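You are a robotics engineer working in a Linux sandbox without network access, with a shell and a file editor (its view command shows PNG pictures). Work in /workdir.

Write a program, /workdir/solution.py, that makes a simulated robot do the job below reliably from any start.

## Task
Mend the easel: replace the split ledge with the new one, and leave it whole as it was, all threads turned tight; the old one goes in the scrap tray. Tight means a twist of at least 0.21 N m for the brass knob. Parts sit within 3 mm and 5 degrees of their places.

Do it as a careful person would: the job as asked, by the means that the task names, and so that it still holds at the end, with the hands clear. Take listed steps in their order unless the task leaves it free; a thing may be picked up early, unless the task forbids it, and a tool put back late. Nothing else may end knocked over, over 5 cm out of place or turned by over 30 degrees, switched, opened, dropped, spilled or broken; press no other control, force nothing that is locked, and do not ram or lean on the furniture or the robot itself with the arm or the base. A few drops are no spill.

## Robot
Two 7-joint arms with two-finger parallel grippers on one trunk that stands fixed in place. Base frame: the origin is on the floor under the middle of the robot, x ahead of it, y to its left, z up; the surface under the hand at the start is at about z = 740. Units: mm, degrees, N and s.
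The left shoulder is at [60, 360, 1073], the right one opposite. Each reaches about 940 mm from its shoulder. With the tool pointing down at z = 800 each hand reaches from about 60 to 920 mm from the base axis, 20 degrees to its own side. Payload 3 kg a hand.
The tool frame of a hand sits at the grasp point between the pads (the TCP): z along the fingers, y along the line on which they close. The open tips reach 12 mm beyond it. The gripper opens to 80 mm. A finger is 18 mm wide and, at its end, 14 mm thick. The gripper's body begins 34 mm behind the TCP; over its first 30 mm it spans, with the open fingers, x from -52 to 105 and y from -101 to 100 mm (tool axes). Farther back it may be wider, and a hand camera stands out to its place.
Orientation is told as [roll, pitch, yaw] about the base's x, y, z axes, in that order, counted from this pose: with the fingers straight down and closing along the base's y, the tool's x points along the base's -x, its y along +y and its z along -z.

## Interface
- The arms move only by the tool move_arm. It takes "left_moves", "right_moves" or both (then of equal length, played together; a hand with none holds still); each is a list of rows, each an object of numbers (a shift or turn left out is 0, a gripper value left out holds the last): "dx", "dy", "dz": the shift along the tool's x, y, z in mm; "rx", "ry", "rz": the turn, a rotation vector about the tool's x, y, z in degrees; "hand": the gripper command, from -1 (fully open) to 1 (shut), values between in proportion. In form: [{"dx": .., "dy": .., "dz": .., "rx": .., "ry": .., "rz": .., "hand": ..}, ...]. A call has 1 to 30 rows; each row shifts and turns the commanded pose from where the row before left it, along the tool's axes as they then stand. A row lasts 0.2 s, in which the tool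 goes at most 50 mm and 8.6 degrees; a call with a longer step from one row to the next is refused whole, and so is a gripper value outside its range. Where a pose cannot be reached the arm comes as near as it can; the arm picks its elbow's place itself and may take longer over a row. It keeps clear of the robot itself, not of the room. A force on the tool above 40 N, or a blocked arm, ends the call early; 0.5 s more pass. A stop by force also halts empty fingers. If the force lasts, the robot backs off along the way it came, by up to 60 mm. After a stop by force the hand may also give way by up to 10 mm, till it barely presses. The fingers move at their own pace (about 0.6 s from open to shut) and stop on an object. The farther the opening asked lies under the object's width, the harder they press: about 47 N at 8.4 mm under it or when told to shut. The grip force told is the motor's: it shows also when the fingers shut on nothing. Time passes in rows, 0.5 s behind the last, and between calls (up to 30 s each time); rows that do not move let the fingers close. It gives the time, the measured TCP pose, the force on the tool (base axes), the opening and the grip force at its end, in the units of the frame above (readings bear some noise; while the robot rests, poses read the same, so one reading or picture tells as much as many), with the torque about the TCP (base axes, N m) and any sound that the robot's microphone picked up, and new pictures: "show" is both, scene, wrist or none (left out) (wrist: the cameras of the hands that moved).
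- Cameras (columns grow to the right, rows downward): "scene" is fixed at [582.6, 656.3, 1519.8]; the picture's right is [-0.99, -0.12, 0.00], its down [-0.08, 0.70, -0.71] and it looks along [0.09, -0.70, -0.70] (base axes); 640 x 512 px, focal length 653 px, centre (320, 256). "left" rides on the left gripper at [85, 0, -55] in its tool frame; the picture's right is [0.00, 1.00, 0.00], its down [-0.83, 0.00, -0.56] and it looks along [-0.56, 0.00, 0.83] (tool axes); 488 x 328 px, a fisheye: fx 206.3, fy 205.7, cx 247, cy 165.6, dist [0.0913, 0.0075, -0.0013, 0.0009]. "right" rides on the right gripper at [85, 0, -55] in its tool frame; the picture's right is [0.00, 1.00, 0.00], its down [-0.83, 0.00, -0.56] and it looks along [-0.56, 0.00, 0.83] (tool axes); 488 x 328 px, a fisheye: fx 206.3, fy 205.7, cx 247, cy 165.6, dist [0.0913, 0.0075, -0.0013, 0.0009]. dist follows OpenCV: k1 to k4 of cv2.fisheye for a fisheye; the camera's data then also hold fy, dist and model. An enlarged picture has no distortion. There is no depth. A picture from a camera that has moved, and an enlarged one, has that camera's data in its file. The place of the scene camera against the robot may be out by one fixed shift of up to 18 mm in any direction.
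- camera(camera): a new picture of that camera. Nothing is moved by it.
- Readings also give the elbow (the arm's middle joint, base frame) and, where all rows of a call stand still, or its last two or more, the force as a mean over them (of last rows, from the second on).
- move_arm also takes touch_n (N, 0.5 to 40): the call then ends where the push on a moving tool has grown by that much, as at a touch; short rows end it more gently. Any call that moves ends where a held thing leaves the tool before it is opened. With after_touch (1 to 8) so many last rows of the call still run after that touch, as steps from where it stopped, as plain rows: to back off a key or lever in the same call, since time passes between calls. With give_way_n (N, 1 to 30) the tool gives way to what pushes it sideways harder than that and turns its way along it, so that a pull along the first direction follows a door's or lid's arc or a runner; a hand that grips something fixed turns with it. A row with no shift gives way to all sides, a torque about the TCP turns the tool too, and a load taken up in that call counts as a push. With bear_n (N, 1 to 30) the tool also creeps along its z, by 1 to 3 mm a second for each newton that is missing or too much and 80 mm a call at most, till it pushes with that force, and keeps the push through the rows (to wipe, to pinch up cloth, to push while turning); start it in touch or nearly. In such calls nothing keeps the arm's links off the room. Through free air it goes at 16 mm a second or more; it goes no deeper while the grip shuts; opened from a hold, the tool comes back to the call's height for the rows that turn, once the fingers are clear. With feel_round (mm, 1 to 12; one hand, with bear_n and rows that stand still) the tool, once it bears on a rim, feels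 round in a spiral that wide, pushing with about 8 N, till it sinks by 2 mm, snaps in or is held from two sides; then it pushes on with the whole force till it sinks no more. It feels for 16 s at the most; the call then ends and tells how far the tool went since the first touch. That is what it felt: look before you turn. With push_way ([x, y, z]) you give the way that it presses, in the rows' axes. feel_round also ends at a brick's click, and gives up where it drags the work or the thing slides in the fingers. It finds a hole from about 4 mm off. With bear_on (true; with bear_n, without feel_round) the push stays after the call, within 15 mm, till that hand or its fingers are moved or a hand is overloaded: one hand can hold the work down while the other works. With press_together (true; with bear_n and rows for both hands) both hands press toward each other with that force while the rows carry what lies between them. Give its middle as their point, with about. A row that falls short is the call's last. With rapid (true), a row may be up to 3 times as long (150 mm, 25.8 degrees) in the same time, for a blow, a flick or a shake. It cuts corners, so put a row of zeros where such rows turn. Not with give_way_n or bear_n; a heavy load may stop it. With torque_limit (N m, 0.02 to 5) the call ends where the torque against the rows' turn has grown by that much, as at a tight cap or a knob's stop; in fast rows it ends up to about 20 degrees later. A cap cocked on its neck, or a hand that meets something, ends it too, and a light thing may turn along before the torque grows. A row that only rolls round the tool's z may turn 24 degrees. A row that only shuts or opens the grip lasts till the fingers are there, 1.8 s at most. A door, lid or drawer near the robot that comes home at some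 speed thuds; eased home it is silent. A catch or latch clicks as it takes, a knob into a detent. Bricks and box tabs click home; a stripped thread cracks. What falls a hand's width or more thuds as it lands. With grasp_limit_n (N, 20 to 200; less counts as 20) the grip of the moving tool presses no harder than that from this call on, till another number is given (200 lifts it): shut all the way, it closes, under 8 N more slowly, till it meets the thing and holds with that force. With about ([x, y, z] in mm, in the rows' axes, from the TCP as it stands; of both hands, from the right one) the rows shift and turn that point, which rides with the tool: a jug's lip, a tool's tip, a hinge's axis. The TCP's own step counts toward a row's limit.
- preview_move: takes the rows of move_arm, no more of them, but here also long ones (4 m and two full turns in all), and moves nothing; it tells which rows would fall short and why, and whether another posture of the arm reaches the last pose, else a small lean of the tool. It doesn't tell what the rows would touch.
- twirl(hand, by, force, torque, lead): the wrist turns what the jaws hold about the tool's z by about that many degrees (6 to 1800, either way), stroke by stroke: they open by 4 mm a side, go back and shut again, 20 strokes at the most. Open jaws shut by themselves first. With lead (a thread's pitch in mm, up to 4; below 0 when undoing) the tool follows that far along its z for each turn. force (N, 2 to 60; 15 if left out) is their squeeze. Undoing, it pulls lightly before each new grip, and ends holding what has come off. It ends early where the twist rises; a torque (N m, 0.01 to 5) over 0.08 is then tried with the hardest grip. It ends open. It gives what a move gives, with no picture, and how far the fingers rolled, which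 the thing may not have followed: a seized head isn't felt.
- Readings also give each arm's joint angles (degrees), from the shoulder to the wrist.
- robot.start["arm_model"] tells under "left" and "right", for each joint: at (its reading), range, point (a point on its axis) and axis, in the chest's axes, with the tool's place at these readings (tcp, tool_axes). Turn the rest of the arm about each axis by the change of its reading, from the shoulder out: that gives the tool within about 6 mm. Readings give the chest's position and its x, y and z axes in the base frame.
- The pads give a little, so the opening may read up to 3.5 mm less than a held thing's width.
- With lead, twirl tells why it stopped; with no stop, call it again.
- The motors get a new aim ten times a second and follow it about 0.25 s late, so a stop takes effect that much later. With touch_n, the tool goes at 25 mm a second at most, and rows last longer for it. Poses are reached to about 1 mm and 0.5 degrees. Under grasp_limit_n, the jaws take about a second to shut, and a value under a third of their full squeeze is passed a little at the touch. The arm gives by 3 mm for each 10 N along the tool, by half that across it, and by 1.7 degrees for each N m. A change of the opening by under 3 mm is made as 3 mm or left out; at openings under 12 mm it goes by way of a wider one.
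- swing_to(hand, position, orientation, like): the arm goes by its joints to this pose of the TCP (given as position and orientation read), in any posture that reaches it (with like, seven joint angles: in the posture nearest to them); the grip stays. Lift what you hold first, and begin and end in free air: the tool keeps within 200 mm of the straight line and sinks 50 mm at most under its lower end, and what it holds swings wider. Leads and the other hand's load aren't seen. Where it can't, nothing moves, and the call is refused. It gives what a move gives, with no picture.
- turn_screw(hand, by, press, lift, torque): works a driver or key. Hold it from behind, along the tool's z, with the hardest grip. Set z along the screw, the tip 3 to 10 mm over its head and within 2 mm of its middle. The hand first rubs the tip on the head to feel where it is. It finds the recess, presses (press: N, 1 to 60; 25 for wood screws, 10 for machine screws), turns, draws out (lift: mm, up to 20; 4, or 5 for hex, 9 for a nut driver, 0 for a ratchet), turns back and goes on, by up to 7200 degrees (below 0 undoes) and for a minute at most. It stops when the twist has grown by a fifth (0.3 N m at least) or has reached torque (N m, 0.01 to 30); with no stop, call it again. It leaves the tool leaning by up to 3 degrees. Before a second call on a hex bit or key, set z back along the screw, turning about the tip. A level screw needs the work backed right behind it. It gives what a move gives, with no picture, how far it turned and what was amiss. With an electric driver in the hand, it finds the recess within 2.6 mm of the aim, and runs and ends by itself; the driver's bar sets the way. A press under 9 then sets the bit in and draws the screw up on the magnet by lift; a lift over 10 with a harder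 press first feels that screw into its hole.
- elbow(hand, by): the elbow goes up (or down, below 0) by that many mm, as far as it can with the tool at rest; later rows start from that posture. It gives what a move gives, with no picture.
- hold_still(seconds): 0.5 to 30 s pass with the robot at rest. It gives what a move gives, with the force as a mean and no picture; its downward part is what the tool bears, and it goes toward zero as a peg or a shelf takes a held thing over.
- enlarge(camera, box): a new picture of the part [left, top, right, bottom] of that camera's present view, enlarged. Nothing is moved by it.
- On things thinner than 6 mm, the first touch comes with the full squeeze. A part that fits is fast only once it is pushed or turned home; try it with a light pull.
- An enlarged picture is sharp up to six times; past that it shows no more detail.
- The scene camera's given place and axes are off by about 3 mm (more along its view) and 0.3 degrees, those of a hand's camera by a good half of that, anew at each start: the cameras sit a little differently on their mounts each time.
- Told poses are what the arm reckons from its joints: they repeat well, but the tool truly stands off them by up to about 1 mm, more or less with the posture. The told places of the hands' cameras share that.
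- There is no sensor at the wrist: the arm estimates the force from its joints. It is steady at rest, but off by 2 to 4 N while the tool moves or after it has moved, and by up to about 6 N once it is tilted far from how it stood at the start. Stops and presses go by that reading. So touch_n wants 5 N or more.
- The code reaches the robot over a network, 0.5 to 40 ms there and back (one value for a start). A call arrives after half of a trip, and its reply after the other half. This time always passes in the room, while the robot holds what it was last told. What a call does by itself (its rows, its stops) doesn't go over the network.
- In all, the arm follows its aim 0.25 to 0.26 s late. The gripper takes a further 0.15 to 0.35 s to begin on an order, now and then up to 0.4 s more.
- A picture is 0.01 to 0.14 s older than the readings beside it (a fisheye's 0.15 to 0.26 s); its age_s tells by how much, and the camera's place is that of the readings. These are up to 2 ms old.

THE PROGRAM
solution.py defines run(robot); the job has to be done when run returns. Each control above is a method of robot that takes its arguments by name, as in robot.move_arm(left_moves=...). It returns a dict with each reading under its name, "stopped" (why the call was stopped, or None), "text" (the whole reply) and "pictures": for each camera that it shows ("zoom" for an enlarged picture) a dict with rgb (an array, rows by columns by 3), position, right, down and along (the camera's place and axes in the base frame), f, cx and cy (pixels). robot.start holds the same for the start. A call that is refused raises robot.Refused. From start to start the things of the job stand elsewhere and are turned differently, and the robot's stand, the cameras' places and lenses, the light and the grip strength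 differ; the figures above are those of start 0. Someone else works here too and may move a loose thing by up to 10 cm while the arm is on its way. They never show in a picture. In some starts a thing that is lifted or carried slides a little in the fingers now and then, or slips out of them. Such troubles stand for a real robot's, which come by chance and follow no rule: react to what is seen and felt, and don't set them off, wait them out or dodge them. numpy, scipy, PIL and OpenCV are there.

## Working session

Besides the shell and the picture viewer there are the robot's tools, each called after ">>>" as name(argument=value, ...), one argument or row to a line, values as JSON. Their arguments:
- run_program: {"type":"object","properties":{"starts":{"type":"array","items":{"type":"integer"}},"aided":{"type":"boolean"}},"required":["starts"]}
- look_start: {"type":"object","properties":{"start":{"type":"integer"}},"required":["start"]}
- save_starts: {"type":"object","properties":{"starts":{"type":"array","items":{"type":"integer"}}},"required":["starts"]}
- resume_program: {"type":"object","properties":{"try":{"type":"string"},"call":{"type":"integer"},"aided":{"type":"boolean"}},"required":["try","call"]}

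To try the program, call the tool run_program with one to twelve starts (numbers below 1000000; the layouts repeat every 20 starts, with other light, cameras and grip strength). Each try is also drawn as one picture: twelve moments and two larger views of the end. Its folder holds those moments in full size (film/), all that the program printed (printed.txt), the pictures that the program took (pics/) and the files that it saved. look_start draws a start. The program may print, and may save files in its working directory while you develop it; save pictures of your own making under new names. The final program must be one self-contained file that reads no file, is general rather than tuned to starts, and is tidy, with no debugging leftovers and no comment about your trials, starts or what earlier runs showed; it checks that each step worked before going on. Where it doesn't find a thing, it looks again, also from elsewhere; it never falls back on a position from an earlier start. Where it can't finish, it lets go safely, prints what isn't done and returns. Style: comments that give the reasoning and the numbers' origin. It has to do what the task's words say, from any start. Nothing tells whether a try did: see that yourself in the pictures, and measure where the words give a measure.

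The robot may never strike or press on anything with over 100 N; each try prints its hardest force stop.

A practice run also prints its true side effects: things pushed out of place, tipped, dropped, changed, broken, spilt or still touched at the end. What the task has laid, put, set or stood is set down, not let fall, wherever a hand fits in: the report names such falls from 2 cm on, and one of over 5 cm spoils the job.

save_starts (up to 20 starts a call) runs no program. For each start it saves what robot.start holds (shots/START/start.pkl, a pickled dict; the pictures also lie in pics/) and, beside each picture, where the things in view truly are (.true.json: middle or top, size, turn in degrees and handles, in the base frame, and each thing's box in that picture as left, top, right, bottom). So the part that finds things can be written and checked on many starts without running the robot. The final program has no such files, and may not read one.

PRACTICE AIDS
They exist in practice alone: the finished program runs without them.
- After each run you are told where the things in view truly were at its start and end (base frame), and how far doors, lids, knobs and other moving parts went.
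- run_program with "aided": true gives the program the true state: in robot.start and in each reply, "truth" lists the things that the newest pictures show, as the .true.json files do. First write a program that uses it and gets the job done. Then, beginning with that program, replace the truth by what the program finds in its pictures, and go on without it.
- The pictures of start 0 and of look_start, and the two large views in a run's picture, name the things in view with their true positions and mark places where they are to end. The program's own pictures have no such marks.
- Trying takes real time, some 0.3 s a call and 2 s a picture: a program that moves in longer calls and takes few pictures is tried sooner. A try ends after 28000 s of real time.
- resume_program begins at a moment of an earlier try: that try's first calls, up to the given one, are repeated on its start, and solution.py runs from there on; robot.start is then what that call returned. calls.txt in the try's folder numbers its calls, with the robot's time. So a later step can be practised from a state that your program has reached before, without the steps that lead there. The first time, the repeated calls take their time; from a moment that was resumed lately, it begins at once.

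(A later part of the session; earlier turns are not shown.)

```bash
cd /workdir; sed -n 210,440p src/50_job.py
```

```text
        self.knobs = [Part(f"{name} knob", KNOB, (0, side * ROD_Y, KNOB_Z), knob_grips(1) + fallen_knob_grips(),
                           (x, 380), sweep=1) for name, side, x in (("left", 1, 10), ("right", -1, -50))]
        self.parts = [self.old, self.new, self.canvas, self.holder, self.crown, *self.knobs]
        # The left arm has the new ledge and the free mat on its side, and the right one the tray.
        self.for_right_arm, self.working = [self.old], self.left
        self.easel = self.home = self.tray = self.leaflet = None
        self.overviews, self.mat_tint, self.yellow, self.bad_spots = [], None, False, []

    # ----- what is known -----

    @property
    def floor(self):
        return BOARD_Z if self.easel is None else self.easel[2, 3]

    def assembly(self, without=None):
        seated = [(part.shape, part.seat) for part in self.parts if part.place == ON_EASEL and part is not without]
        return [(FOOT, np.eye(4)), (RODS, np.eye(4))] + seated

    def things(self, without=None, easel=True):
        """All that is known to stand about, as (shape, pose)."""
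        found = [(part.shape, part.pose) for part in self.parts if part.place == LOOSE and part is not without]
        found += [(shape, T) for shape, T in ((TRAY, self.tray), (LEAFLET, self.leaflet)) if T is not None]
        if easel and self.easel is not None:
            found += [(shape, self.easel @ seat) for shape, seat in self.assembly(without)]
        return found

    def beneath(self, part):
        """The part on the board, straight under where it was last known to be."""
        return shifted(part.pose, (0, 0, self.floor - part.shape.lowest(part.pose)))

    def obstacles(self):
        # Anything may have been shifted meanwhile, so the board counts as covered with low parts.
        lost = [(part.shape, self.beneath(part)) for part in self.parts if part.place == LOST and part.pose is not None]
        return self.things() + lost + [(LITTER, pose((0, 0, self.floor)))]

    def onto_board(self, T, margin=0):
        """The nearest pose that is over the board by the margin."""
        local = inv(self.home) @ T
        local[:2, 3] = np.clip(local[:2, 3], BOARD[0] + margin, BOARD[1] - margin)
        return self.home @ local

    def on_mat(self, points):
        return norm(self.tints(points * (1, 1, 0) + (0, 0, self.floor)) - self.mat_tint) < 0.15

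    def borne(self, part, T):
        """Whether the part, at T, would rest on something and not in it, to the 4 mm by which a fit may be out."""
        points, others = apply(T, part.shape.points), self.things(part)
        heights = points[:, 2] - self.floor
        sunk = heights < np.where(self.on_mat(points), -4, -13)  # beside the board, the table is 9 mm lower
        if sunk.any() or any(shape.contains(apply(inv(at), points), 4).any() for shape, at in others):
            return False
        return min(heights.min(), gap([(part.shape, T)], others)) < 4

    def go(self, arm, target):
        arm.travel(target, self.obstacles())

    def go_to_look(self, arm, target):
        self.go(arm, arm.within_reach(self.onto_board(target, 80)))

    def withdraw(self, arm):
        """Straight up, till the hand is above everything."""
        rise = arm.clear_height(arm.pose, self.obstacles()) - arm.pose[2, 3]
        if rise > 2:
            arm.rise(rise, pace=20)

    def rest(self, arm):
        """Out of the other arm's way, and low, which keeps the forearm off shelves beside the table."""
        self.withdraw(arm)
        self.go(arm, self.home @ pose((40, 320 * arm.side, 140), -90 * arm.side) @ DOWN)

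    def owner(self, part):
        return self.right if part in self.for_right_arm else self.left

    def turn_to(self, arm):
        """Gets the other arm out of this one's way, and calibrates its camera."""
        if arm is not self.working:
            self.park(self.working)
            self.rest(self.working)
            self.working = arm
        if not arm.calibrated:
            self.calibrate(arm)
            self.settle_height(arm, self.home[2, 3])
        return arm

    # ----- finding things -----

    def hover(self, arm, centre, yaw=0):
        """Takes the hand high over the board, but well short of its ends, beyond which walls stand.

        The right elbow works under a wall shelf, so that hand stays nearer and only just clears the stripped easel.
        """
        y = np.clip(centre[1], self.home[1, 3] - 250, self.home[1, 3] + 330)
        z = self.floor + (300 if arm is self.left else 215)
        self.go_to_look(arm, pose((centre[0], y, z), yaw - 90 * arm.side) @ DOWN)

    def overview(self, arm, centre, yaw, reach, blockers):
        """A picture of the board within reach of the centre, from above everything on it."""
        self.hover(arm, centre, yaw)
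        corners = [(centre[0] + x, centre[1] + y, self.floor) for x in (-reach, reach) for y in (-reach, reach)]
        return arm.look(corners, blockers)

    def hunt(self, arm, model, start, seek, blockers, freedom=SLIDING, reach=130):
        """Yields poses worth a closer look: round the start, then from other sides, then all over the board.

        seek(point, views, reach) gives guesses round a point of the board.
        """
        here = at_height(start, self.floor)[:3, 3]
        grid = apply(self.home, [(x, y, 0) for x in (-180, 80) for y in (-360, -120, 120, 360)])
        stations = [(here, yaw) for yaw in (0, 90, -90)] + [(grid[k], 0) for k in np.argsort(norm(grid - here))]
        for centre, yaw in stations:
            view = self.overview(arm, centre, yaw, reach + 70, blockers)
            guesses = [T for T in seek(centre, [view], reach) if np.allclose(self.onto_board(T), T)]
            yield from likely(model, guesses, view, freedom)

    def examine(self, arm, model, guess, freedom, blockers, margin=12):
        """Fits the model near the guess in a new picture; returns pose, share and picture."""
        view = arm.look(around(model, guess, margin), blockers)
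        T, share = refine(model, guess, [view], freedom)
        if share < SURE + 0.15:
            near = search(model, guess, [view], margin + 4, np.arange(-8, 9, 2), cell=1.0, keep=2)
            T, share = bettered((T, share), [refine(model, G, [view], freedom) for G in near])
        if freedom[2].any():
            # A fit can catch on neighbouring edges a little nearer or farther.
            ray = apply(T, model[-1][1][:3, 3]) - view.eye
            others = [shifted(T, step * ray / norm(ray)) for step in (-3, 3)]
            T, share = bettered((T, share), [refine(model, G, [view], freedom, (1.3, 0.9, 0.9)) for G in others])
        return T, share, view

    def see_easel(self, arm, station=(-30, 0, 265)):
        """Finds the easel afresh, which is light and may have shifted, with the TCP at the station."""
        def seek(at, views, reach):
            return search(self.assembly(), pose(at, yaw_of(self.easel)), views, reach, np.arange(-40, 41, 4))

        def guesses():
            yield self.easel
            self.park(arm)  # a load would hide too much
            yield from self.hunt(arm, self.assembly(), self.easel, seek, self.things(easel=False))
        for guess in guesses():
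            self.go_to_look(arm, guess @ pose(station, -90 * arm.side) @ DOWN)
            freedom = SLIDING if arm.calibrated else UPRIGHT
            T, share, view = self.examine(arm, self.assembly(), guess, freedom, self.things(easel=False))
            if share > FAINT:
                self.easel = T
                return view
        raise GiveUp("the easel wasn't found")

    def survey(self):
        """Finds the easel roughly, gets the right arm out of the way, calibrates the left camera and looks round."""
        arm = self.left
        model, start = self.assembly(), pose((600, 10, BOARD_Z))  # the middle of where both arms reach
        views = [arm.lens, self.right.lens]
        for station in (600, 160), (480, 160), (720, 160), None:
            guesses = search(model, start, views, 220, np.arange(-40, 41, 5), cell=3)
            self.home, share = best(refine(model, T, views, SLIDING, (6, 4, 3)) for T in guesses)
            if share > LIKELY or station is None:
                break
            views = [self.overview(arm, station, 0, 300, ())]
        self.easel = self.home
        self.left.midline = self.right.midline = self.home[1, 3]
        self.right.rise(min(1020 - self.right.pose[2, 3], 0))
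        self.rest(self.right)
        self.calibrate(arm)
        self.settle_height(arm, self.feel_floor(arm))
        self.home = self.easel
        self.find_leaflet(arm)
        self.find_tray(arm)
        self.map_mat(arm)
        self.new.pose = shifted(self.home, (30, 190, 0))  # the search begins on the left arm's part of the board
        self.recover(arm, self.new)
        knob = self.knobs[1]
        if norm((self.home @ knob.seat)[:2, 3] - arm.shoulder) > REACH - 20:  # the easel may creep that far
            self.for_right_arm.append(knob)
            knob.grips, knob.park = knob_grips(-1) + fallen_knob_grips(), RIGHT_PARK

    def calibrate(self, arm):
        """Finds how the camera truly sits on the hand, from the easel as seen at three rolls of the hand.

        The camera's error turns with the hand and the easel's doesn't, so least squares parts them.
        """
        self.see_easel(arm, (0, 0, 270))
        top = self.easel @ pose((0, 0, 170))
        rows, seen = [], []
        for yaw in 0, 90, -90:
            self.go_to_look(arm, self.easel @ pose((0, 0, 270), yaw - 90 * arm.side) @ DOWN)
            T, share, _ = self.examine(arm, self.assembly(), self.easel, FREE, self.things(easel=False))
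            if share < FAINT:
                raise Setback("the easel didn't show well enough to calibrate the camera")
            R, lever = arm.pose[:3, :3], (top - arm.pose)[:3, 3]
            swing = np.radians(np.cross(R.T, lever).T)
            rows.append(np.hstack([np.eye(6), -np.block([[R, swing], [0 * R, R]])]))
            seen.append([*(apply(T, (0, 0, 170)) - top[:3, 3]), *turn_of(T @ inv(top))])
        weight = np.tile([1 / 0.2] * 3 + [1 / 0.15] * 3, len(rows))  # a fit is good to 0.2 mm and 0.15 degrees
        prior = np.diag([0.01] * 6 + [1 / 2] * 3 + [1 / 0.2] * 3)  # the camera to 2 mm and 0.2 degrees
        error = np.linalg.lstsq(np.vstack([np.vstack(rows) * weight[:, None], prior]),
                                np.r_[np.ravel(seen) * weight, np.zeros(12)], rcond=None)[0]
        arm.camera_error = pose(error[6:9], turn=error[9:]) @ arm.camera_error
        self.easel = pose(self.easel[:3, 3] + error[:3], yaw_of(self.easel) + error[5])

    def feel_floor(self, arm):
        """The true height of the board, from a touch on the crown bar."""
        top = self.easel @ self.crown.seat @ pose((0, 0, CROWN.high[2] + TIP), -90) @ DOWN
        arm.set_fingers(4)
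        self.go(arm, top)
        arm.move(shifted(top, (0, 0, 10)))
        arm.feel_to(shifted(top, (0, 0, -9)))
        error = arm.pose[2, 3] - top[2, 3]
        self.withdraw(arm)
        arm.open(80)
        if abs(error) > 7:
            raise Setback("the crown bar wasn't felt where it was seen")
        return self.floor + error

    def settle_height(self, arm, floor):
        """Rolling tells nothing of the camera's place along the tool; the board's true height does."""
        arm.camera_error = pose((0, 0, self.floor - floor)) @ arm.camera_error
        self.easel = shifted(self.easel, (0, 0, floor - self.floor))
        arm.calibrated = True

    def find_leaflet(self, arm):
        """The leaflet stands behind the board, where the hand could meet it."""
        model, views = [(LEAFLET, pose(turn=(0, 30, 0)))], [arm.lens, self.right.lens]
        starts = [shifted(self.home, (230, y, 0)) for y in range(-200, 201, 100)]
        for station in 0, 200, None:
            guesses = [T for start in starts
                       for T in search(model, start, views, 70, np.arange(-30, 31, 2), cell=5, keep=2)]
            T, share = best(refine(model, T, views, SLIDING, (20, 14, 10, 7, 5, 5)) for T in guesses)
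            if share > SURE - 0.05:
                self.leaflet = T @ model[0][1]
            if self.leaflet is not None or station is None:
                return
            self.go_to_look(arm, self.home @ pose((-120, station, 400)) @ DOWN)
```

```bash
cd /workdir; sed -n 440,650p src/50_job.py
```

```text
            self.go_to_look(arm, self.home @ pose((-120, station, 400)) @ DOWN)
            views = [arm.look(around(model, starts[2], 150), self.things())]

    def map_mat(self, arm):
        """Pictures that tell where the mat lies bare. Its colour is taken from round the easel's foot."""
        self.overviews += [self.overview(arm, apply(self.home, (-80, y, 0))[:2], 0, 220, self.things())
                           for y in (-100, 130, 330)]
        ring = np.array([(x, y, 0) for x in range(-100, 90, 5) for y in range(-100, 115, 5)
                         if max(abs(x + 5) - 55, abs(y) - 85) > 15])
        self.mat_tint = np.nanmedian(self.tints(apply(self.home, ring)), axis=0)

    def tints(self, points):
        """The tints at points of the board, from the last overview that shows them."""
        tints = np.full((len(points), 2), np.nan)
        for view in self.overviews:
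            seen = view.tints(points)
            tints = np.where(np.isnan(seen), tints, seen)
        return tints

    def find_tray(self, arm):
        """The tray is the patch of its size where a picture shows yellow at the heights of both its floor and its rim.

        A held part hides much of it, so each picture only brings up to date what it shows.
        """
        others = [(shape, T) for shape, T in self.things() if shape is not TRAY]
        start = shifted(self.home, (-100, -220, 0)) if self.tray is None else self.tray  # the right arm's side
        xs, ys = (range(low, high, 3) for low, high in BOARD.T)
        cells = apply(self.home, [(x, y, 0) for x in xs for y in ys])
        for x, y, yaw in (0, 0, 0), (130, 0, 0), (-130, 0, 0), (0, 0, 90), (0, 0, -90), (0, 200, 0), (0, 400, 0):
            view = self.overview(arm, start[:2, 3] + (x, y), yaw, 250, others)
            tint = np.minimum(*(view.tints(cells + (0, 0, z))[:, 1] for z in (2, 27)))
            self.yellow = np.where(np.isnan(tint), self.yellow, tint > 0.55)  # the tray has 0.9, wood 0.4
            count, patches = cv2.connectedComponents(self.yellow.astype(np.uint8).reshape(len(xs), -1))
            for patch in range(1, count):
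                middle, size, angle = cv2.minAreaRect(cells[patches.ravel() == patch, :2].astype(np.float32))
                if np.abs(np.sort(size) - 2 * TRAY.high[:2]).max() < 10:
                    self.tray = pose((*middle, self.floor), angle if size[0] < size[1] else angle - 90)
                    return
        raise GiveUp("the scrap tray wasn't found")

    def check_seat(self, arm, part):
        """How far off its place on the easel the part shows, by the better of two sides. If by neither, it is lost."""
        part.place, least = ON_EASEL, np.inf
        for x in -30, 30:
            view = self.see_easel(arm, (x, 0, 265))
            view.blockers += [(shape, self.easel @ seat, 1.0) for shape, seat in self.assembly(part)[1:]
                              if shape is RODS or seat[2, 3] > part.seat[2, 3]]
            T, share = refine(part.model, self.easel @ part.seat, [view], SLIDING)
            error = inv(self.easel @ part.seat) @ T
            if share > FAIR and abs(yaw_of(error)) < 5:
                least = min(least, norm(error[:3, 3]))
            if least < IN_PLACE:
                break
        if least > 2 * IN_PLACE:
            part.lose()
        return least

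    def perches(self, arm, part):
        """Yields poses on the easel worth a closer look: over the part's seat, or on a level top."""
        for x in -30, 30:
            view = self.see_easel(arm, (x, 0, 265))
            view.blockers += [(shape, self.easel @ seat, 1.5) for shape, seat in self.assembly()]
            guesses = [self.easel @ at_height(part.seat, z) for z in np.arange(part.seat[2, 3], STUD_TOP + 1, 4)]
            tops = [seat[2, 3] + shape.boxes[0, 2, 1] for shape, seat in self.assembly() if len(shape.boxes)]
            for top in {min(tops), max(tops)}:
                guesses += part.search(apply(self.easel, (0, 0, top)), [view], 80)
            yield from likely(part.model, [T for T in guesses if self.borne(part, T)], view, part.freedom(FREE))

    def confirm(self, arm, part, guess):
        """The best fit of the part near the guess in pictures from two sides, and its share in the worse of them."""
        middle, views = apply(guess, part.shape.middle), []
        for yaw in 0, 90, -90, 180:
            station = pose(middle + (0, 0, 120), yaw - 90 * arm.side) @ DOWN
            if len(views) < 2 and arm.suits(arm.within_reach(station)):
                self.go_to_look(arm, station)
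                view = arm.look(around(part.model, guess, 30), self.things(part))
                if view.in_sight(part.model, guess):
                    views.append(view)
        if len(views) < 2:
            return guess, 0.0

        def judged(T):
            T, _ = refine(part.model, T, views, part.freedom(FREE))
            if self.borne(part, T) and all(view.in_sight(part.model, T) and part.shows(T, 1, view) for view in views):
                return T, min(refine(part.model, T, [view], SHIFTING, (0.9,))[1] for view in views)
            return T, 0.0
        # Much of the outline is the same with the part turned round or over, so all lies compete.
        level = part.shape.lowest(guess)
        guesses = [guess] + part.search((*middle[:2], level if level > self.floor + 12 else self.floor), views, 24, 3)
        fits = ranked(refine(part.model, T, views, part.freedom(FREE), (5, 3, 2, 1.3, 0.9)) for T in guesses)
        return best(judged(T) for T in [guess] + [T for T, _ in fits if self.borne(part, T)][:3])

    def recover(self, arm, part):
        """Hunts for a lost part, first where it may have fallen. A middling fit only counts if no better turns up."""
        over_easel = part.fallen and gap([(part.shape, self.beneath(part))], [(FOOT, self.easel)]) < 30
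        if over_easel and self.check_seat(arm, part) < 2 * IN_PLACE:
            return

        def seek(at, views, reach):
            return [T for T in part.search(at, views, reach, keep=8) if self.borne(part, T)]

        def guesses():
            if part.fallen:
                yield from self.perches(arm, part) if over_easel else [self.beneath(part)]
            yield from self.hunt(arm, part.model, part.pose, seek, self.things(part), part.freedom(FREE))
        T, share = None, 0.0
        for guess in guesses():
            T, share = best([(T, share), self.confirm(arm, part, guess)])
            if share > part.least_share + 0.17:
                break
        if share < part.least_share:
            raise GiveUp(f"the {part.name} wasn't found lying so that it can be taken")
        part.place, part.pose = LOOSE, T
        # Back on its seat, it is held in line by the rods. A knob's thread holds it up to 7 mm higher.
        error = inv(self.easel @ part.seat) @ T
        if norm(error[:2, 3]) < 3 and tilt_of(error) < 5 and abs(error[2, 3]) < (8 if part.shape is KNOB else 2):
            if part.shape is KNOB:
                part.place, part.seat[2, 3] = ON_EASEL, T[2, 3] - self.floor
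            elif abs(yaw_of(error)) < 5:
                part.place = ON_EASEL

    def find(self, arm, part):
        """Looks at the part from close above its grip; where it isn't there, hunts for it."""
        if part.place == LOOSE:
            station = upright(part.pose @ self.choose_grip(arm, part).pose) @ DOWN
            self.go_to_look(arm, shifted(station, (0, 0, 70)))
            T, share, view = self.examine(arm, part.model, part.pose, part.freedom(FREE), self.things(part))
            if part.shows(T, share, view) and view.in_sight(part.model, T) and self.borne(part, T):
                part.pose = T
            else:
                part.place = LOST
        if part.place == LOST:
            self.recover(arm, part)
        if part.place == ON_EASEL:
            part.grip = part.grips[0]
            self.see_easel(arm, (*(part.seat @ part.grip.pose)[:2, 3], 255))
            part.pose = self.easel @ part.seat
        else:
            part.grip = self.choose_grip(arm, part)

    def see_load(self, arm):
        """Measures how the part sits in the fingers, where it may have slid; tells whether it could."""
        part, H = arm.load, arm.pose
        view = arm.look(around(part.model, H @ part.in_hand, 6), at_load=True)
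        # Between flat pads it can only shift, and tip about the line on which they close.
        freedom = part.freedom(np.column_stack([SHIFTING, np.r_[0, 0, 0, H[:3, 1]]]))
        T, share = refine(part.model, H @ part.in_hand, [view], freedom)
        if share < SURE + 0.15 or not part.shows(T, share, view):
            slides = [pose((x, 0, z), turn=(0, tip, 0)) for x in (-6, 0, 6) for z in np.arange(-5, part.depth + 1, 5)
                      for tip in ((0,) if part.shape is KNOB else (-6, 0, 6))]
            T, share = bettered((T, share), [refine(part.model, H @ slide @ part.in_hand, [view], freedom)
                                             for slide in slides])
        if not part.shows(T, share, view):
            return False
        part.in_hand = inv(H) @ T
        return True

    # ----- taking and laying down -----

    def handy(self, arm, H):
        """Whether that pose of the tool suits the arm, and keeps it off the other arm and the walls."""
        return arm.suits(H) and not arm.trespasses(H) and np.allclose(self.onto_board(H @ WRIST), H @ WRIST)

    def room(self, part, grip):
        return gap([grip.hand(part.pose)], self.things(part))

    def choose_grip(self, arm, part):
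        """The first grip that is handy, leaves the hand 8 mm and hasn't failed; else the next best."""
        def merit(grip):
            H = part.pose @ grip.pose
            strain = 0 if arm is self.owner(part) else abs(arm.roll_at(H)) / 45  # their order suits the owner's wrist
            return min(self.room(part, grip), 8) - 3 * grip.failures + 9 * self.handy(arm, H) - strain
        return max(part.grips_at(part.pose), key=merit)

    def make_room(self, arm, part):
        """Moves away the loose parts that are in the way of the grip, if the hand has room for them."""
        for other in self.parts:
            if (other.place == LOOSE and other not in (part, self.old)
                    and gap([part.grip.hand(part.pose)], [(other.shape, other.pose)]) < 8
                    and self.room(other, self.choose_grip(arm, other)) > LEAST_ROOM):
                self.pick(arm, other)
                self.park(arm)
                part.grip.failures = 0

    def fetch(self, arm, part):
        """Lays the part as near to its parking place as this arm gets, where the other can take it."""
        self.pick(self.turn_to(arm), part)
        self.park(arm)

    def reach_round(self, arm, part):
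        """Brings the open fingers round the part, and makes sure by a last look that it is still there."""
        self.find(arm, part)
        grip = part.grip
        target = part.pose @ grip.pose
        if part.place == LOOSE and arm.trespasses(target):
            self.fetch(self.right if arm is self.left else self.left, part)
            raise Setback(f"the {part.name} lay on the other arm's side")
        grip.failures += 1
        if self.room(part, grip) < LEAST_ROOM:
            self.make_room(arm, part)
            raise Setback(f"the hand had no room at the {part.name}")
        arm.open(grip.opening)
        self.go(arm, target)
        if arm.feel_to(shifted(target, (0, 0, 8)), pace=5) > 4 or arm.feel_to(target) > 2.5:
            raise Setback(f"something was in the way to the {part.name}")
        grip.failures -= 1
        self.see_between_fingers(arm, part)
        target = part.pose @ part.grip.pose
        if norm((target - arm.pose)[:3, 3]) > 0.7:
            arm.move(target, pace=2, touch_n=TOUCH_N)
```

```bash
cd /workdir; cat src/40_arm.py; cat dev/ed.py dev/build.sh dev/tail.py
```

```text
# ---------------------------------------------------------------------------
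# An arm with its camera.
# ---------------------------------------------------------------------------
DOWN = np.diag([-1.0, 1.0, -1.0, 1.0])  # the tool frame at roll = pitch = yaw = 0
TIP = 12.0  # the fingers reach this far beyond the TCP
WRIST = pose((0, 0, -200))  # in the tool frame
TOUCH_N = 6.0  # just above the 2 to 4 N by which the force reading is off in motion
PASS_OVER = 22.0  # room kept when passing over things
OVERLAP = 60.0  # into the other arm's half: past the far rod, and yet clear of that arm at rest
FOLDED, REACH = 290.0, 797.0  # from the shoulder, seen from above, with the tool down at working height


class Setback(Exception):
    """A step went wrong in a way that another try may mend."""


def path(start, target, count, spin=0.0):
    """Poses on the straight line; spin is a turn about the vertical, which may go the long way round."""
    rest = turn_of(pose(yaw=-spin) @ target @ inv(start))
    centred = shifted(start, -start[:3, 3])
    return [pose(start[:3, 3] + t * (target - start)[:3, 3], t * spin) @ pose(turn=t * rest) @ centred
            for t in np.linspace(0, 1, count + 1)]


def rows_along(start, target, pace, spin=0.0):
    """The rows for that line: pace mm to the row, and just under the 8.6 degrees that a row may turn."""
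    turn = abs(spin) + norm(turn_of(pose(yaw=-spin) @ target @ inv(start)))
    poses = path(start, target, int(max(norm((target - start)[:3, 3]) / pace, turn / 8)) + 1, spin)
    steps = [inv(a) @ b for a, b in zip(poses, poses[1:])]
    return [dict(zip(("dx", "dy", "dz", "rx", "ry", "rz"), map(float, [*T[:3, 3], *turn_of(T)]))) for T in steps]


class Arm:
    def __init__(self, robot, name, readings):
        self.robot, self.name, self.readings = robot, name, readings
        self.side = 1 if name == "left" else -1
        model = robot.start["arm_model"][name]
        self.shoulder = np.array(model["point"][0][:2])
        self.mid_roll = np.mean(model["range"][6])
        self.lens_pose = self.pose
        self.lens = View(robot.start["pictures"][name], [(finger_shape(self.opening), self.pose, 1.5)])
        self.camera_error = np.eye(4)  # in the tool frame
        self.calibrated = False
        self.load, self.opened_to = None, self.opening
        self.midline = 0.0  # the y that parts the arms' halves of the board

    def read(self, key):
        return np.array(self.readings[f"{self.name}_{key}"], float)

    @property
    def pose(self):
        turn = Rotation.from_euler("xyz", self.read("orientation"), degrees=True).as_rotvec(degrees=True)
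        return pose(self.read("position"), turn=turn) @ DOWN

    @property
    def opening(self):
        return max(round(float(self.read("gripper_width"))), 0)

    @property
    def laden(self):
        """Whether the easel hangs on the hand: it pulls with some 12 N, a single part with 1 N."""
        return self.read("ft_force")[2] < -6.5

    @property
    def roll_now(self):
        return self.read("joint angles")[6] - self.mid_roll

    def call(self, control, **arguments):
        """Runs a control, and tells why it stopped, if it did."""
        try:
            reply = getattr(self.robot, control)(**arguments)
        except self.robot.Refused as refusal:
            raise Setback(f"the {self.name} arm refused {control}: {refusal}")
        self.readings.update(reply)
        return reply["stopped"] or ""

    def play(self, rows, **options):
        """Plays the rows. Tells whether they ended at a touch; any other stop is a setback."""
        stop = ""
        for first in range(0, len(rows), 30):
            stop = self.call("move_arm", **{f"{self.name}_moves": rows[first:first + 30]}, **options)
            if stop:
                break
        part = self.load
        if part and ("left the tool" in stop or self.opening < part.grip.width - 6):
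            self.load, part.pose = None, self.pose @ part.in_hand
            part.lose()
            raise Setback(f"the {part.name} slipped out of the fingers")
        if stop and not ("touch_n" in options and "force" in stop):
            raise Setback(f"the {self.name} arm stopped: {stop}")
        return bool(stop)

    def move(self, target, spin=0.0, pace=30.0, via=None, **options):
        """Straight to the target, or by way of one other pose.

        The rows start from the measured pose, so that the arm's lag doesn't add up.
        """
        if via is None:
            rows = rows_along(self.pose, target, pace, spin)
        else:
            rows = rows_along(self.pose, via, pace) + rows_along(via, target, pace)
        # A last row of rest: pictures are up to 0.26 s older than the readings.
        touched = self.play(rows + [{}], **options)
        if not touched and norm((self.pose - target)[:3, 3]) > 12:
            raise Setback(f"the {self.name} arm fell short of its aim")
        return touched

    def rise(self, by, **options):
        return self.move(shifted(self.pose, (0, 0, by)), **options)

    def feel_to(self, target, pace=2.0):
        """Lines up, then goes up or down to the target unless something is in the way; returns the height left.

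        A touch counts when it comes twice at one place, since the force reading alone can trip one.
        """
        stopped_at = None
        for _ in range(6):
            if not self.move(target, pace=pace, via=at_height(target, self.pose[2, 3]), touch_n=TOUCH_N):
                break
            if stopped_at is not None and norm(self.pose[:3, 3] - stopped_at) < 1.5:
                break
            stopped_at = self.pose[:3, 3]
        return abs(self.pose[2, 3] - target[2, 3])

    def roll(self, by, pace=15.0, **options):
        count = int(abs(by) / pace) + 1
        self.play([{"rz": by / count}] * count + [{}, {}], **options)

    def set_fingers(self, opening):
        self.play([{"hand": 1 - opening / 40}])

    def open(self, opening):
        self.opened_to = opening
        self.set_fingers(opening)

    def roll_at(self, target):
        """How far from the middle of its range the last joint would stand at the target.

        With the tool down, that joint follows the hand's yaw less its bearing from the shoulder.
        """
        def twist(T):
            away = T[:2, 3] - self.shoulder
            return yaw_of(T) - np.degrees(np.arctan2(away[1], away[0]))
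        return wrap(self.roll_now + self.side * (twist(target) - twist(self.pose)))

    def spin_to(self, target):
        """The turn about the vertical that takes the hand to the target within the last joint's range."""
        short = wrap(yaw_of(target) - yaw_of(self.pose))
        return short + 360 * round((self.side * (self.roll_at(target) - self.roll_now) - short) / 360)

    def trespasses(self, T):
        return self.side * (self.midline - T[1, 3]) > OVERLAP

    def within_reach(self, T):
        """The nearest pose where the arm is neither folded up nor stretched, nor on the other's side."""
        y = self.midline - self.side * OVERLAP if self.trespasses(T) else T[1, 3]
        away = np.array([max(T[0, 3], 280), y]) - self.shoulder
        xy = self.shoulder + away * np.clip(norm(away), FOLDED + 5, REACH - 10) / norm(away)
        return shifted(T, (*(xy - T[:2, 3]), 0))

    def suits(self, T):
        """In reach, and short of the ends of the last joint's 164 degrees each way, near which the tool strays.

        The fingers mustn't point away from the shoulder either: the wrist would straighten, and flip.
        """
        away = (T @ WRIST)[:2, 3] - self.shoulder
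        return FOLDED < norm(away) < REACH and abs(self.roll_at(T)) < 148 and T[:2, 2] @ away < 0.2 * norm(away)

    def bodies(self, T):
        """The hand, and what it holds, with the tool at T."""
        held = [(self.load.shape, T @ self.load.in_hand)] if self.load else []
        return [hand_at(T, self.opening)] + held

    def clear_height(self, T, obstacles):
        """The lowest height of the TCP at which it passes over the obstacles at that place."""
        bodies = self.bodies(T)
        if self.load:  # it has to keep 8 mm clear even if it slides down to the fingers' tips
            sag = max(self.load.depth + 8 - PASS_OVER, 0)
            bodies.append((self.load.shape, shifted(T @ self.load.in_hand, (0, 0, -sag))))
        points = np.vstack([apply(at, shape.points) for shape, at in bodies])
        return T[2, 3] + rise_to_clear(points, obstacles, PASS_OVER)

    def travel(self, target, obstacles):
        """Up, across, and down to the target, or to as near above it as leaves room."""
        start, spin = self.pose, self.spin_to(target)
        count = int(max(norm((target - start)[:2, 3]) / 20, abs(spin) / 10)) + 1
        poses = path(start, target, count, spin)
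        needs = np.array([self.clear_height(T, obstacles) for T in poses])
        end, cuts = max(target[2, 3], needs[-1]), [0, count]
        high = np.flatnonzero(needs > needs.min() + 30)
        if self.load and len(high):  # it might fall, so it goes high only for the stretch that needs it
            cuts = sorted({0, max(high[0] - 1, 0), min(high[-1] + 1, count), count})
        for a, b in zip(cuts, cuts[1:]):
            level = max(needs[a:b + 1].max(), min(start[2, 3], end))
            if self.pose[2, 3] < level - 2 or a > 0:
                self.move(at_height(poses[a], level))
            if not self.load:
                level = max(level, end)
            self.move(at_height(poses[b], level), spin * (b - a) / count)
        if abs(level - end) > 2:
            self.move(at_height(target, end))

    def look(self, points, blockers=(), at_load=False):
        """An enlarged picture that takes in these points."""
        H = self.pose
        uv = np.clip(self.lens.project(apply(self.lens_pose @ inv(H), points)), 0, self.lens.size)
        middle = (uv.min(0) + uv.max(0)) / 2
        # It is sharp up to six times (a box of 82 px), and gets stretched beyond 80 degrees (290 px).
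        # Its corners have to stay within the fisheye's round field.
        half = np.clip((uv.max(0) - uv.min(0)).max() / 2 + 6, 41, 145)
        room = np.array([np.sqrt(245 ** 2 - self.lens.centre[1] ** 2), self.lens.size[1] / 2 - 2]) - half
        middle = self.lens.centre + np.clip(middle - self.lens.centre, -room, room)
        self.call("enlarge", camera=self.name, box=[int(v) for v in (*(middle - half), *(middle + half))])
        blockers = [(finger_shape(self.opening), H), *blockers, *([] if at_load else self.bodies(H)[1:])]
        return View(self.readings["pictures"]["zoom"], [(shape, T, 1.5) for shape, T in blockers],
                    H @ self.camera_error @ inv(H))


P='/workdir/src/20_parts.py'; V='/workdir/src/30_vision.py'; A='/workdir/src/40_arm.py'; J='/workdir/src/50_job.py'; G='/workdir/src/10_geometry.py'; T='/workdir/dev/tail.py'
def sub(path, old, new):
    s=open(path).read()
    assert s.count(old)==1, (path, old, s.count(old))
    open(path,'w').write(s.replace(old,new))
def between(path, a, b, new):
    s=open(path).read(); assert s.count(a)==1,(a,s.count(a)); i=s.index(a); j=s.index(b,i)
    open(path,'w').write(s[:i]+new+s[j:])
#!/bin/bash
cd /workdir
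if [ "$1" = final ]; then cat src/*.py > solution.py; else cat src/*.py dev/tail.py $2 > solution.py; fi
python3 -m py_compile solution.py && wc -l solution.py


# ===== development logging =====
import time as _time, sys as _sys, pickle as _pickle, traceback as _tb
np.set_printoptions(precision=2, suppress=True, linewidth=200)
_log = open('log.txt', 'w'); _S = dict(n=0, t=0, pic=0, fits=[], truth=None)
def _L(*a): print(*a, file=_log, flush=True)
def _show(T): return f"{T[:3,3]} {turn_of(T)}"
def _who(): return '/'.join(f.name for f in _tb.extract_stack()[:-2] if f.name not in ('run','do','persist','_run0','<module>','<listcomp>','<genexpr>','play','call','_call','_wrapped','_look') and 'solution' in f.filename)
_call0 = Arm.call
def _call(self, control, **kw):
    _S['n'] += 1
    stop = _call0(self, control, **kw)
    _S['text'] = self.readings['text']
    r = self.readings
    if 'tighten' in _who(): _S.setdefault('tz', []).append(float(self.read('wrist_torque')[2]))
    if control == 'enlarge':
        _L(f"#{_S['n']} look {self.name} {kw['box']} {_who()}")
    else:
        o = {k: v for k, v in kw.items() if not k.endswith('_moves') and k != 'hand'}
        ex = [l for l in r['text'].split('\n') if not l.startswith(('left','right','chest','time','stop','hardest'))]
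        _L(f"#{_S['n']} {r['time']:.0f}s {self.name[0]} {_who()} {o or ''} {self.read('position')} {self.read('orientation')} F{self.read('ft_force')} Tz {self.read('wrist_torque')[2]} w{self.read('gripper_width')} g{self.read('grip_force')} q7 {self.read('joint angles')[6]:.0f}" + (f" el{self.read('elbow')}" if self.side < 0 else ''), ('STOP ' + stop[:110]) if stop else '', ex or '')
    return stop
Arm.call = _call
_look0 = Arm.look
def _look(self, *a, **k):
    v = _look0(self, *a, **k); v.n = _S['n']; cv2.imwrite(f'v{v.n:04d}.png', v.rgb[..., ::-1]); return v
Arm.look = _look
_names = {id(v): k for k, v in list(globals().items()) if isinstance(v, Shape)}
def _name(model): return 'EASEL' if len(model) > 1 else _names.get(id(model[0][0]), '?')
_refine0 = refine
def refine(model, T, views, freedom, *a):
    out = _refine0(model, T, views, freedom, *a)
    for v in views[::-1]:
        if not hasattr(v, 'n'): v.n = _S['n']; cv2.imwrite(f'v{v.n:04d}.png', v.rgb[..., ::-1])
    _S['fits'].append(dict(n=v.n, model=[(_names.get(id(s)), o) for s, o in model], T0=T, T=out[0], share=out[1], frame=v.frame, focal=v.focal, centre=v.centre,
                           blockers=[(_names.get(id(s)) or s.boxes, B, m) for s, B, m in v.blockers], freedom=freedom))
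    _L(f"      fit v{v.n} {_name(model)} {_show(out[0])} share {out[1]:.2f} moved {(out[0]-T)[:3,3]}")
    return out
_end0 = end_share
def end_share(model, T, view):
    s = _end0(model, T, view); _L(f"      ends v{view.n} {_name(model)} {s:.2f}"); return s
_confirm0 = Job.confirm
def _confirm(self, arm, part, guess):
    T, s = _confirm0(self, arm, part, guess)
    _L(f"   confirm {part.name} guess {_show(inv(self.easel) @ guess)} -> {_show(inv(self.easel) @ T)} share {s:.2f} borne {self.borne(part, T)}")
    _S.setdefault('conf', []).append(round(float(s), 2))
    return T, s
Job.confirm = _confirm
def _wrap(name):
    f = getattr(Job, name)
    def _wrapped(self, *a, **k):
        _L('==', name, *[getattr(x, 'name', '') for x in a])
        if name == 'tighten': _S['tz'] = []
        try:
            _S['ret'] = None; _S['ret'] = ret = f(self, *a, **k); return ret
        except Exception as e: _L('!!', name, repr(e)); 'fell short' in repr(e) and _L([l for l in _S['text'].split(chr(10)) if 'reach' in l or 'angles' in l]); raise
        finally:
            if name in ('calibrate', 'settle_height'): _L('   camera', _show(a[0].camera_error), 'easel', _show(self.easel))
            if name == 'find_tray' and self.tray is not None: _L('   tray', _show(self.tray))
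            if name == 'see_load' and a[0].load: _L('   in hand', _show(a[0].load.in_hand @ a[0].load.grip.pose))
            if name == 'tighten':
                tz = np.array(_S['tz']); tw = tz[8:-1] - tz[:6].mean(); _L('   twist', tw)
                _S.setdefault('tws', []).append(f"{tw[-8:].mean():.2f}({len(tw)})")
            if name == 'check_seat': _L('   off', _S['ret']); _S.setdefault('offs', []).append(round(float(_S['ret'] or -1), 1))
            if name == 'recover':
                p = a[1]; L = inv(self.easel) @ p.pose
                c = _S.pop('conf', [])
                print('rec', p.name, len(c), max(c or [0]), p.place[:3], apply(L, p.shape.middle).round().astype(int).tolist(), L[2, :3].round(1).tolist(), '#%d' % _S['n'])
            if name == 'screw_on': print('twist', *_S.pop('tws', []))
    setattr(Job, name, _wrapped)
for _n in ('survey', 'calibrate', 'settle_height', 'take_off', 'scrap', 'put_on', 'screw_on', 'tighten', 'see_load', 'park', 'check_seat', 'find_leaflet', 'find_tray', 'recover'): _wrap(_n)
_run0 = run
def run(robot):
    t0 = _time.time()
    try: _run0(robot)
    finally:
        _pickle.dump(_S['fits'], open('fits.pkl', 'wb')); print('real', round(_time.time() - t0), 'cpu', round(_time.process_time()), 'calls', _S['n'], 'offs', _S.get('offs'))
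```

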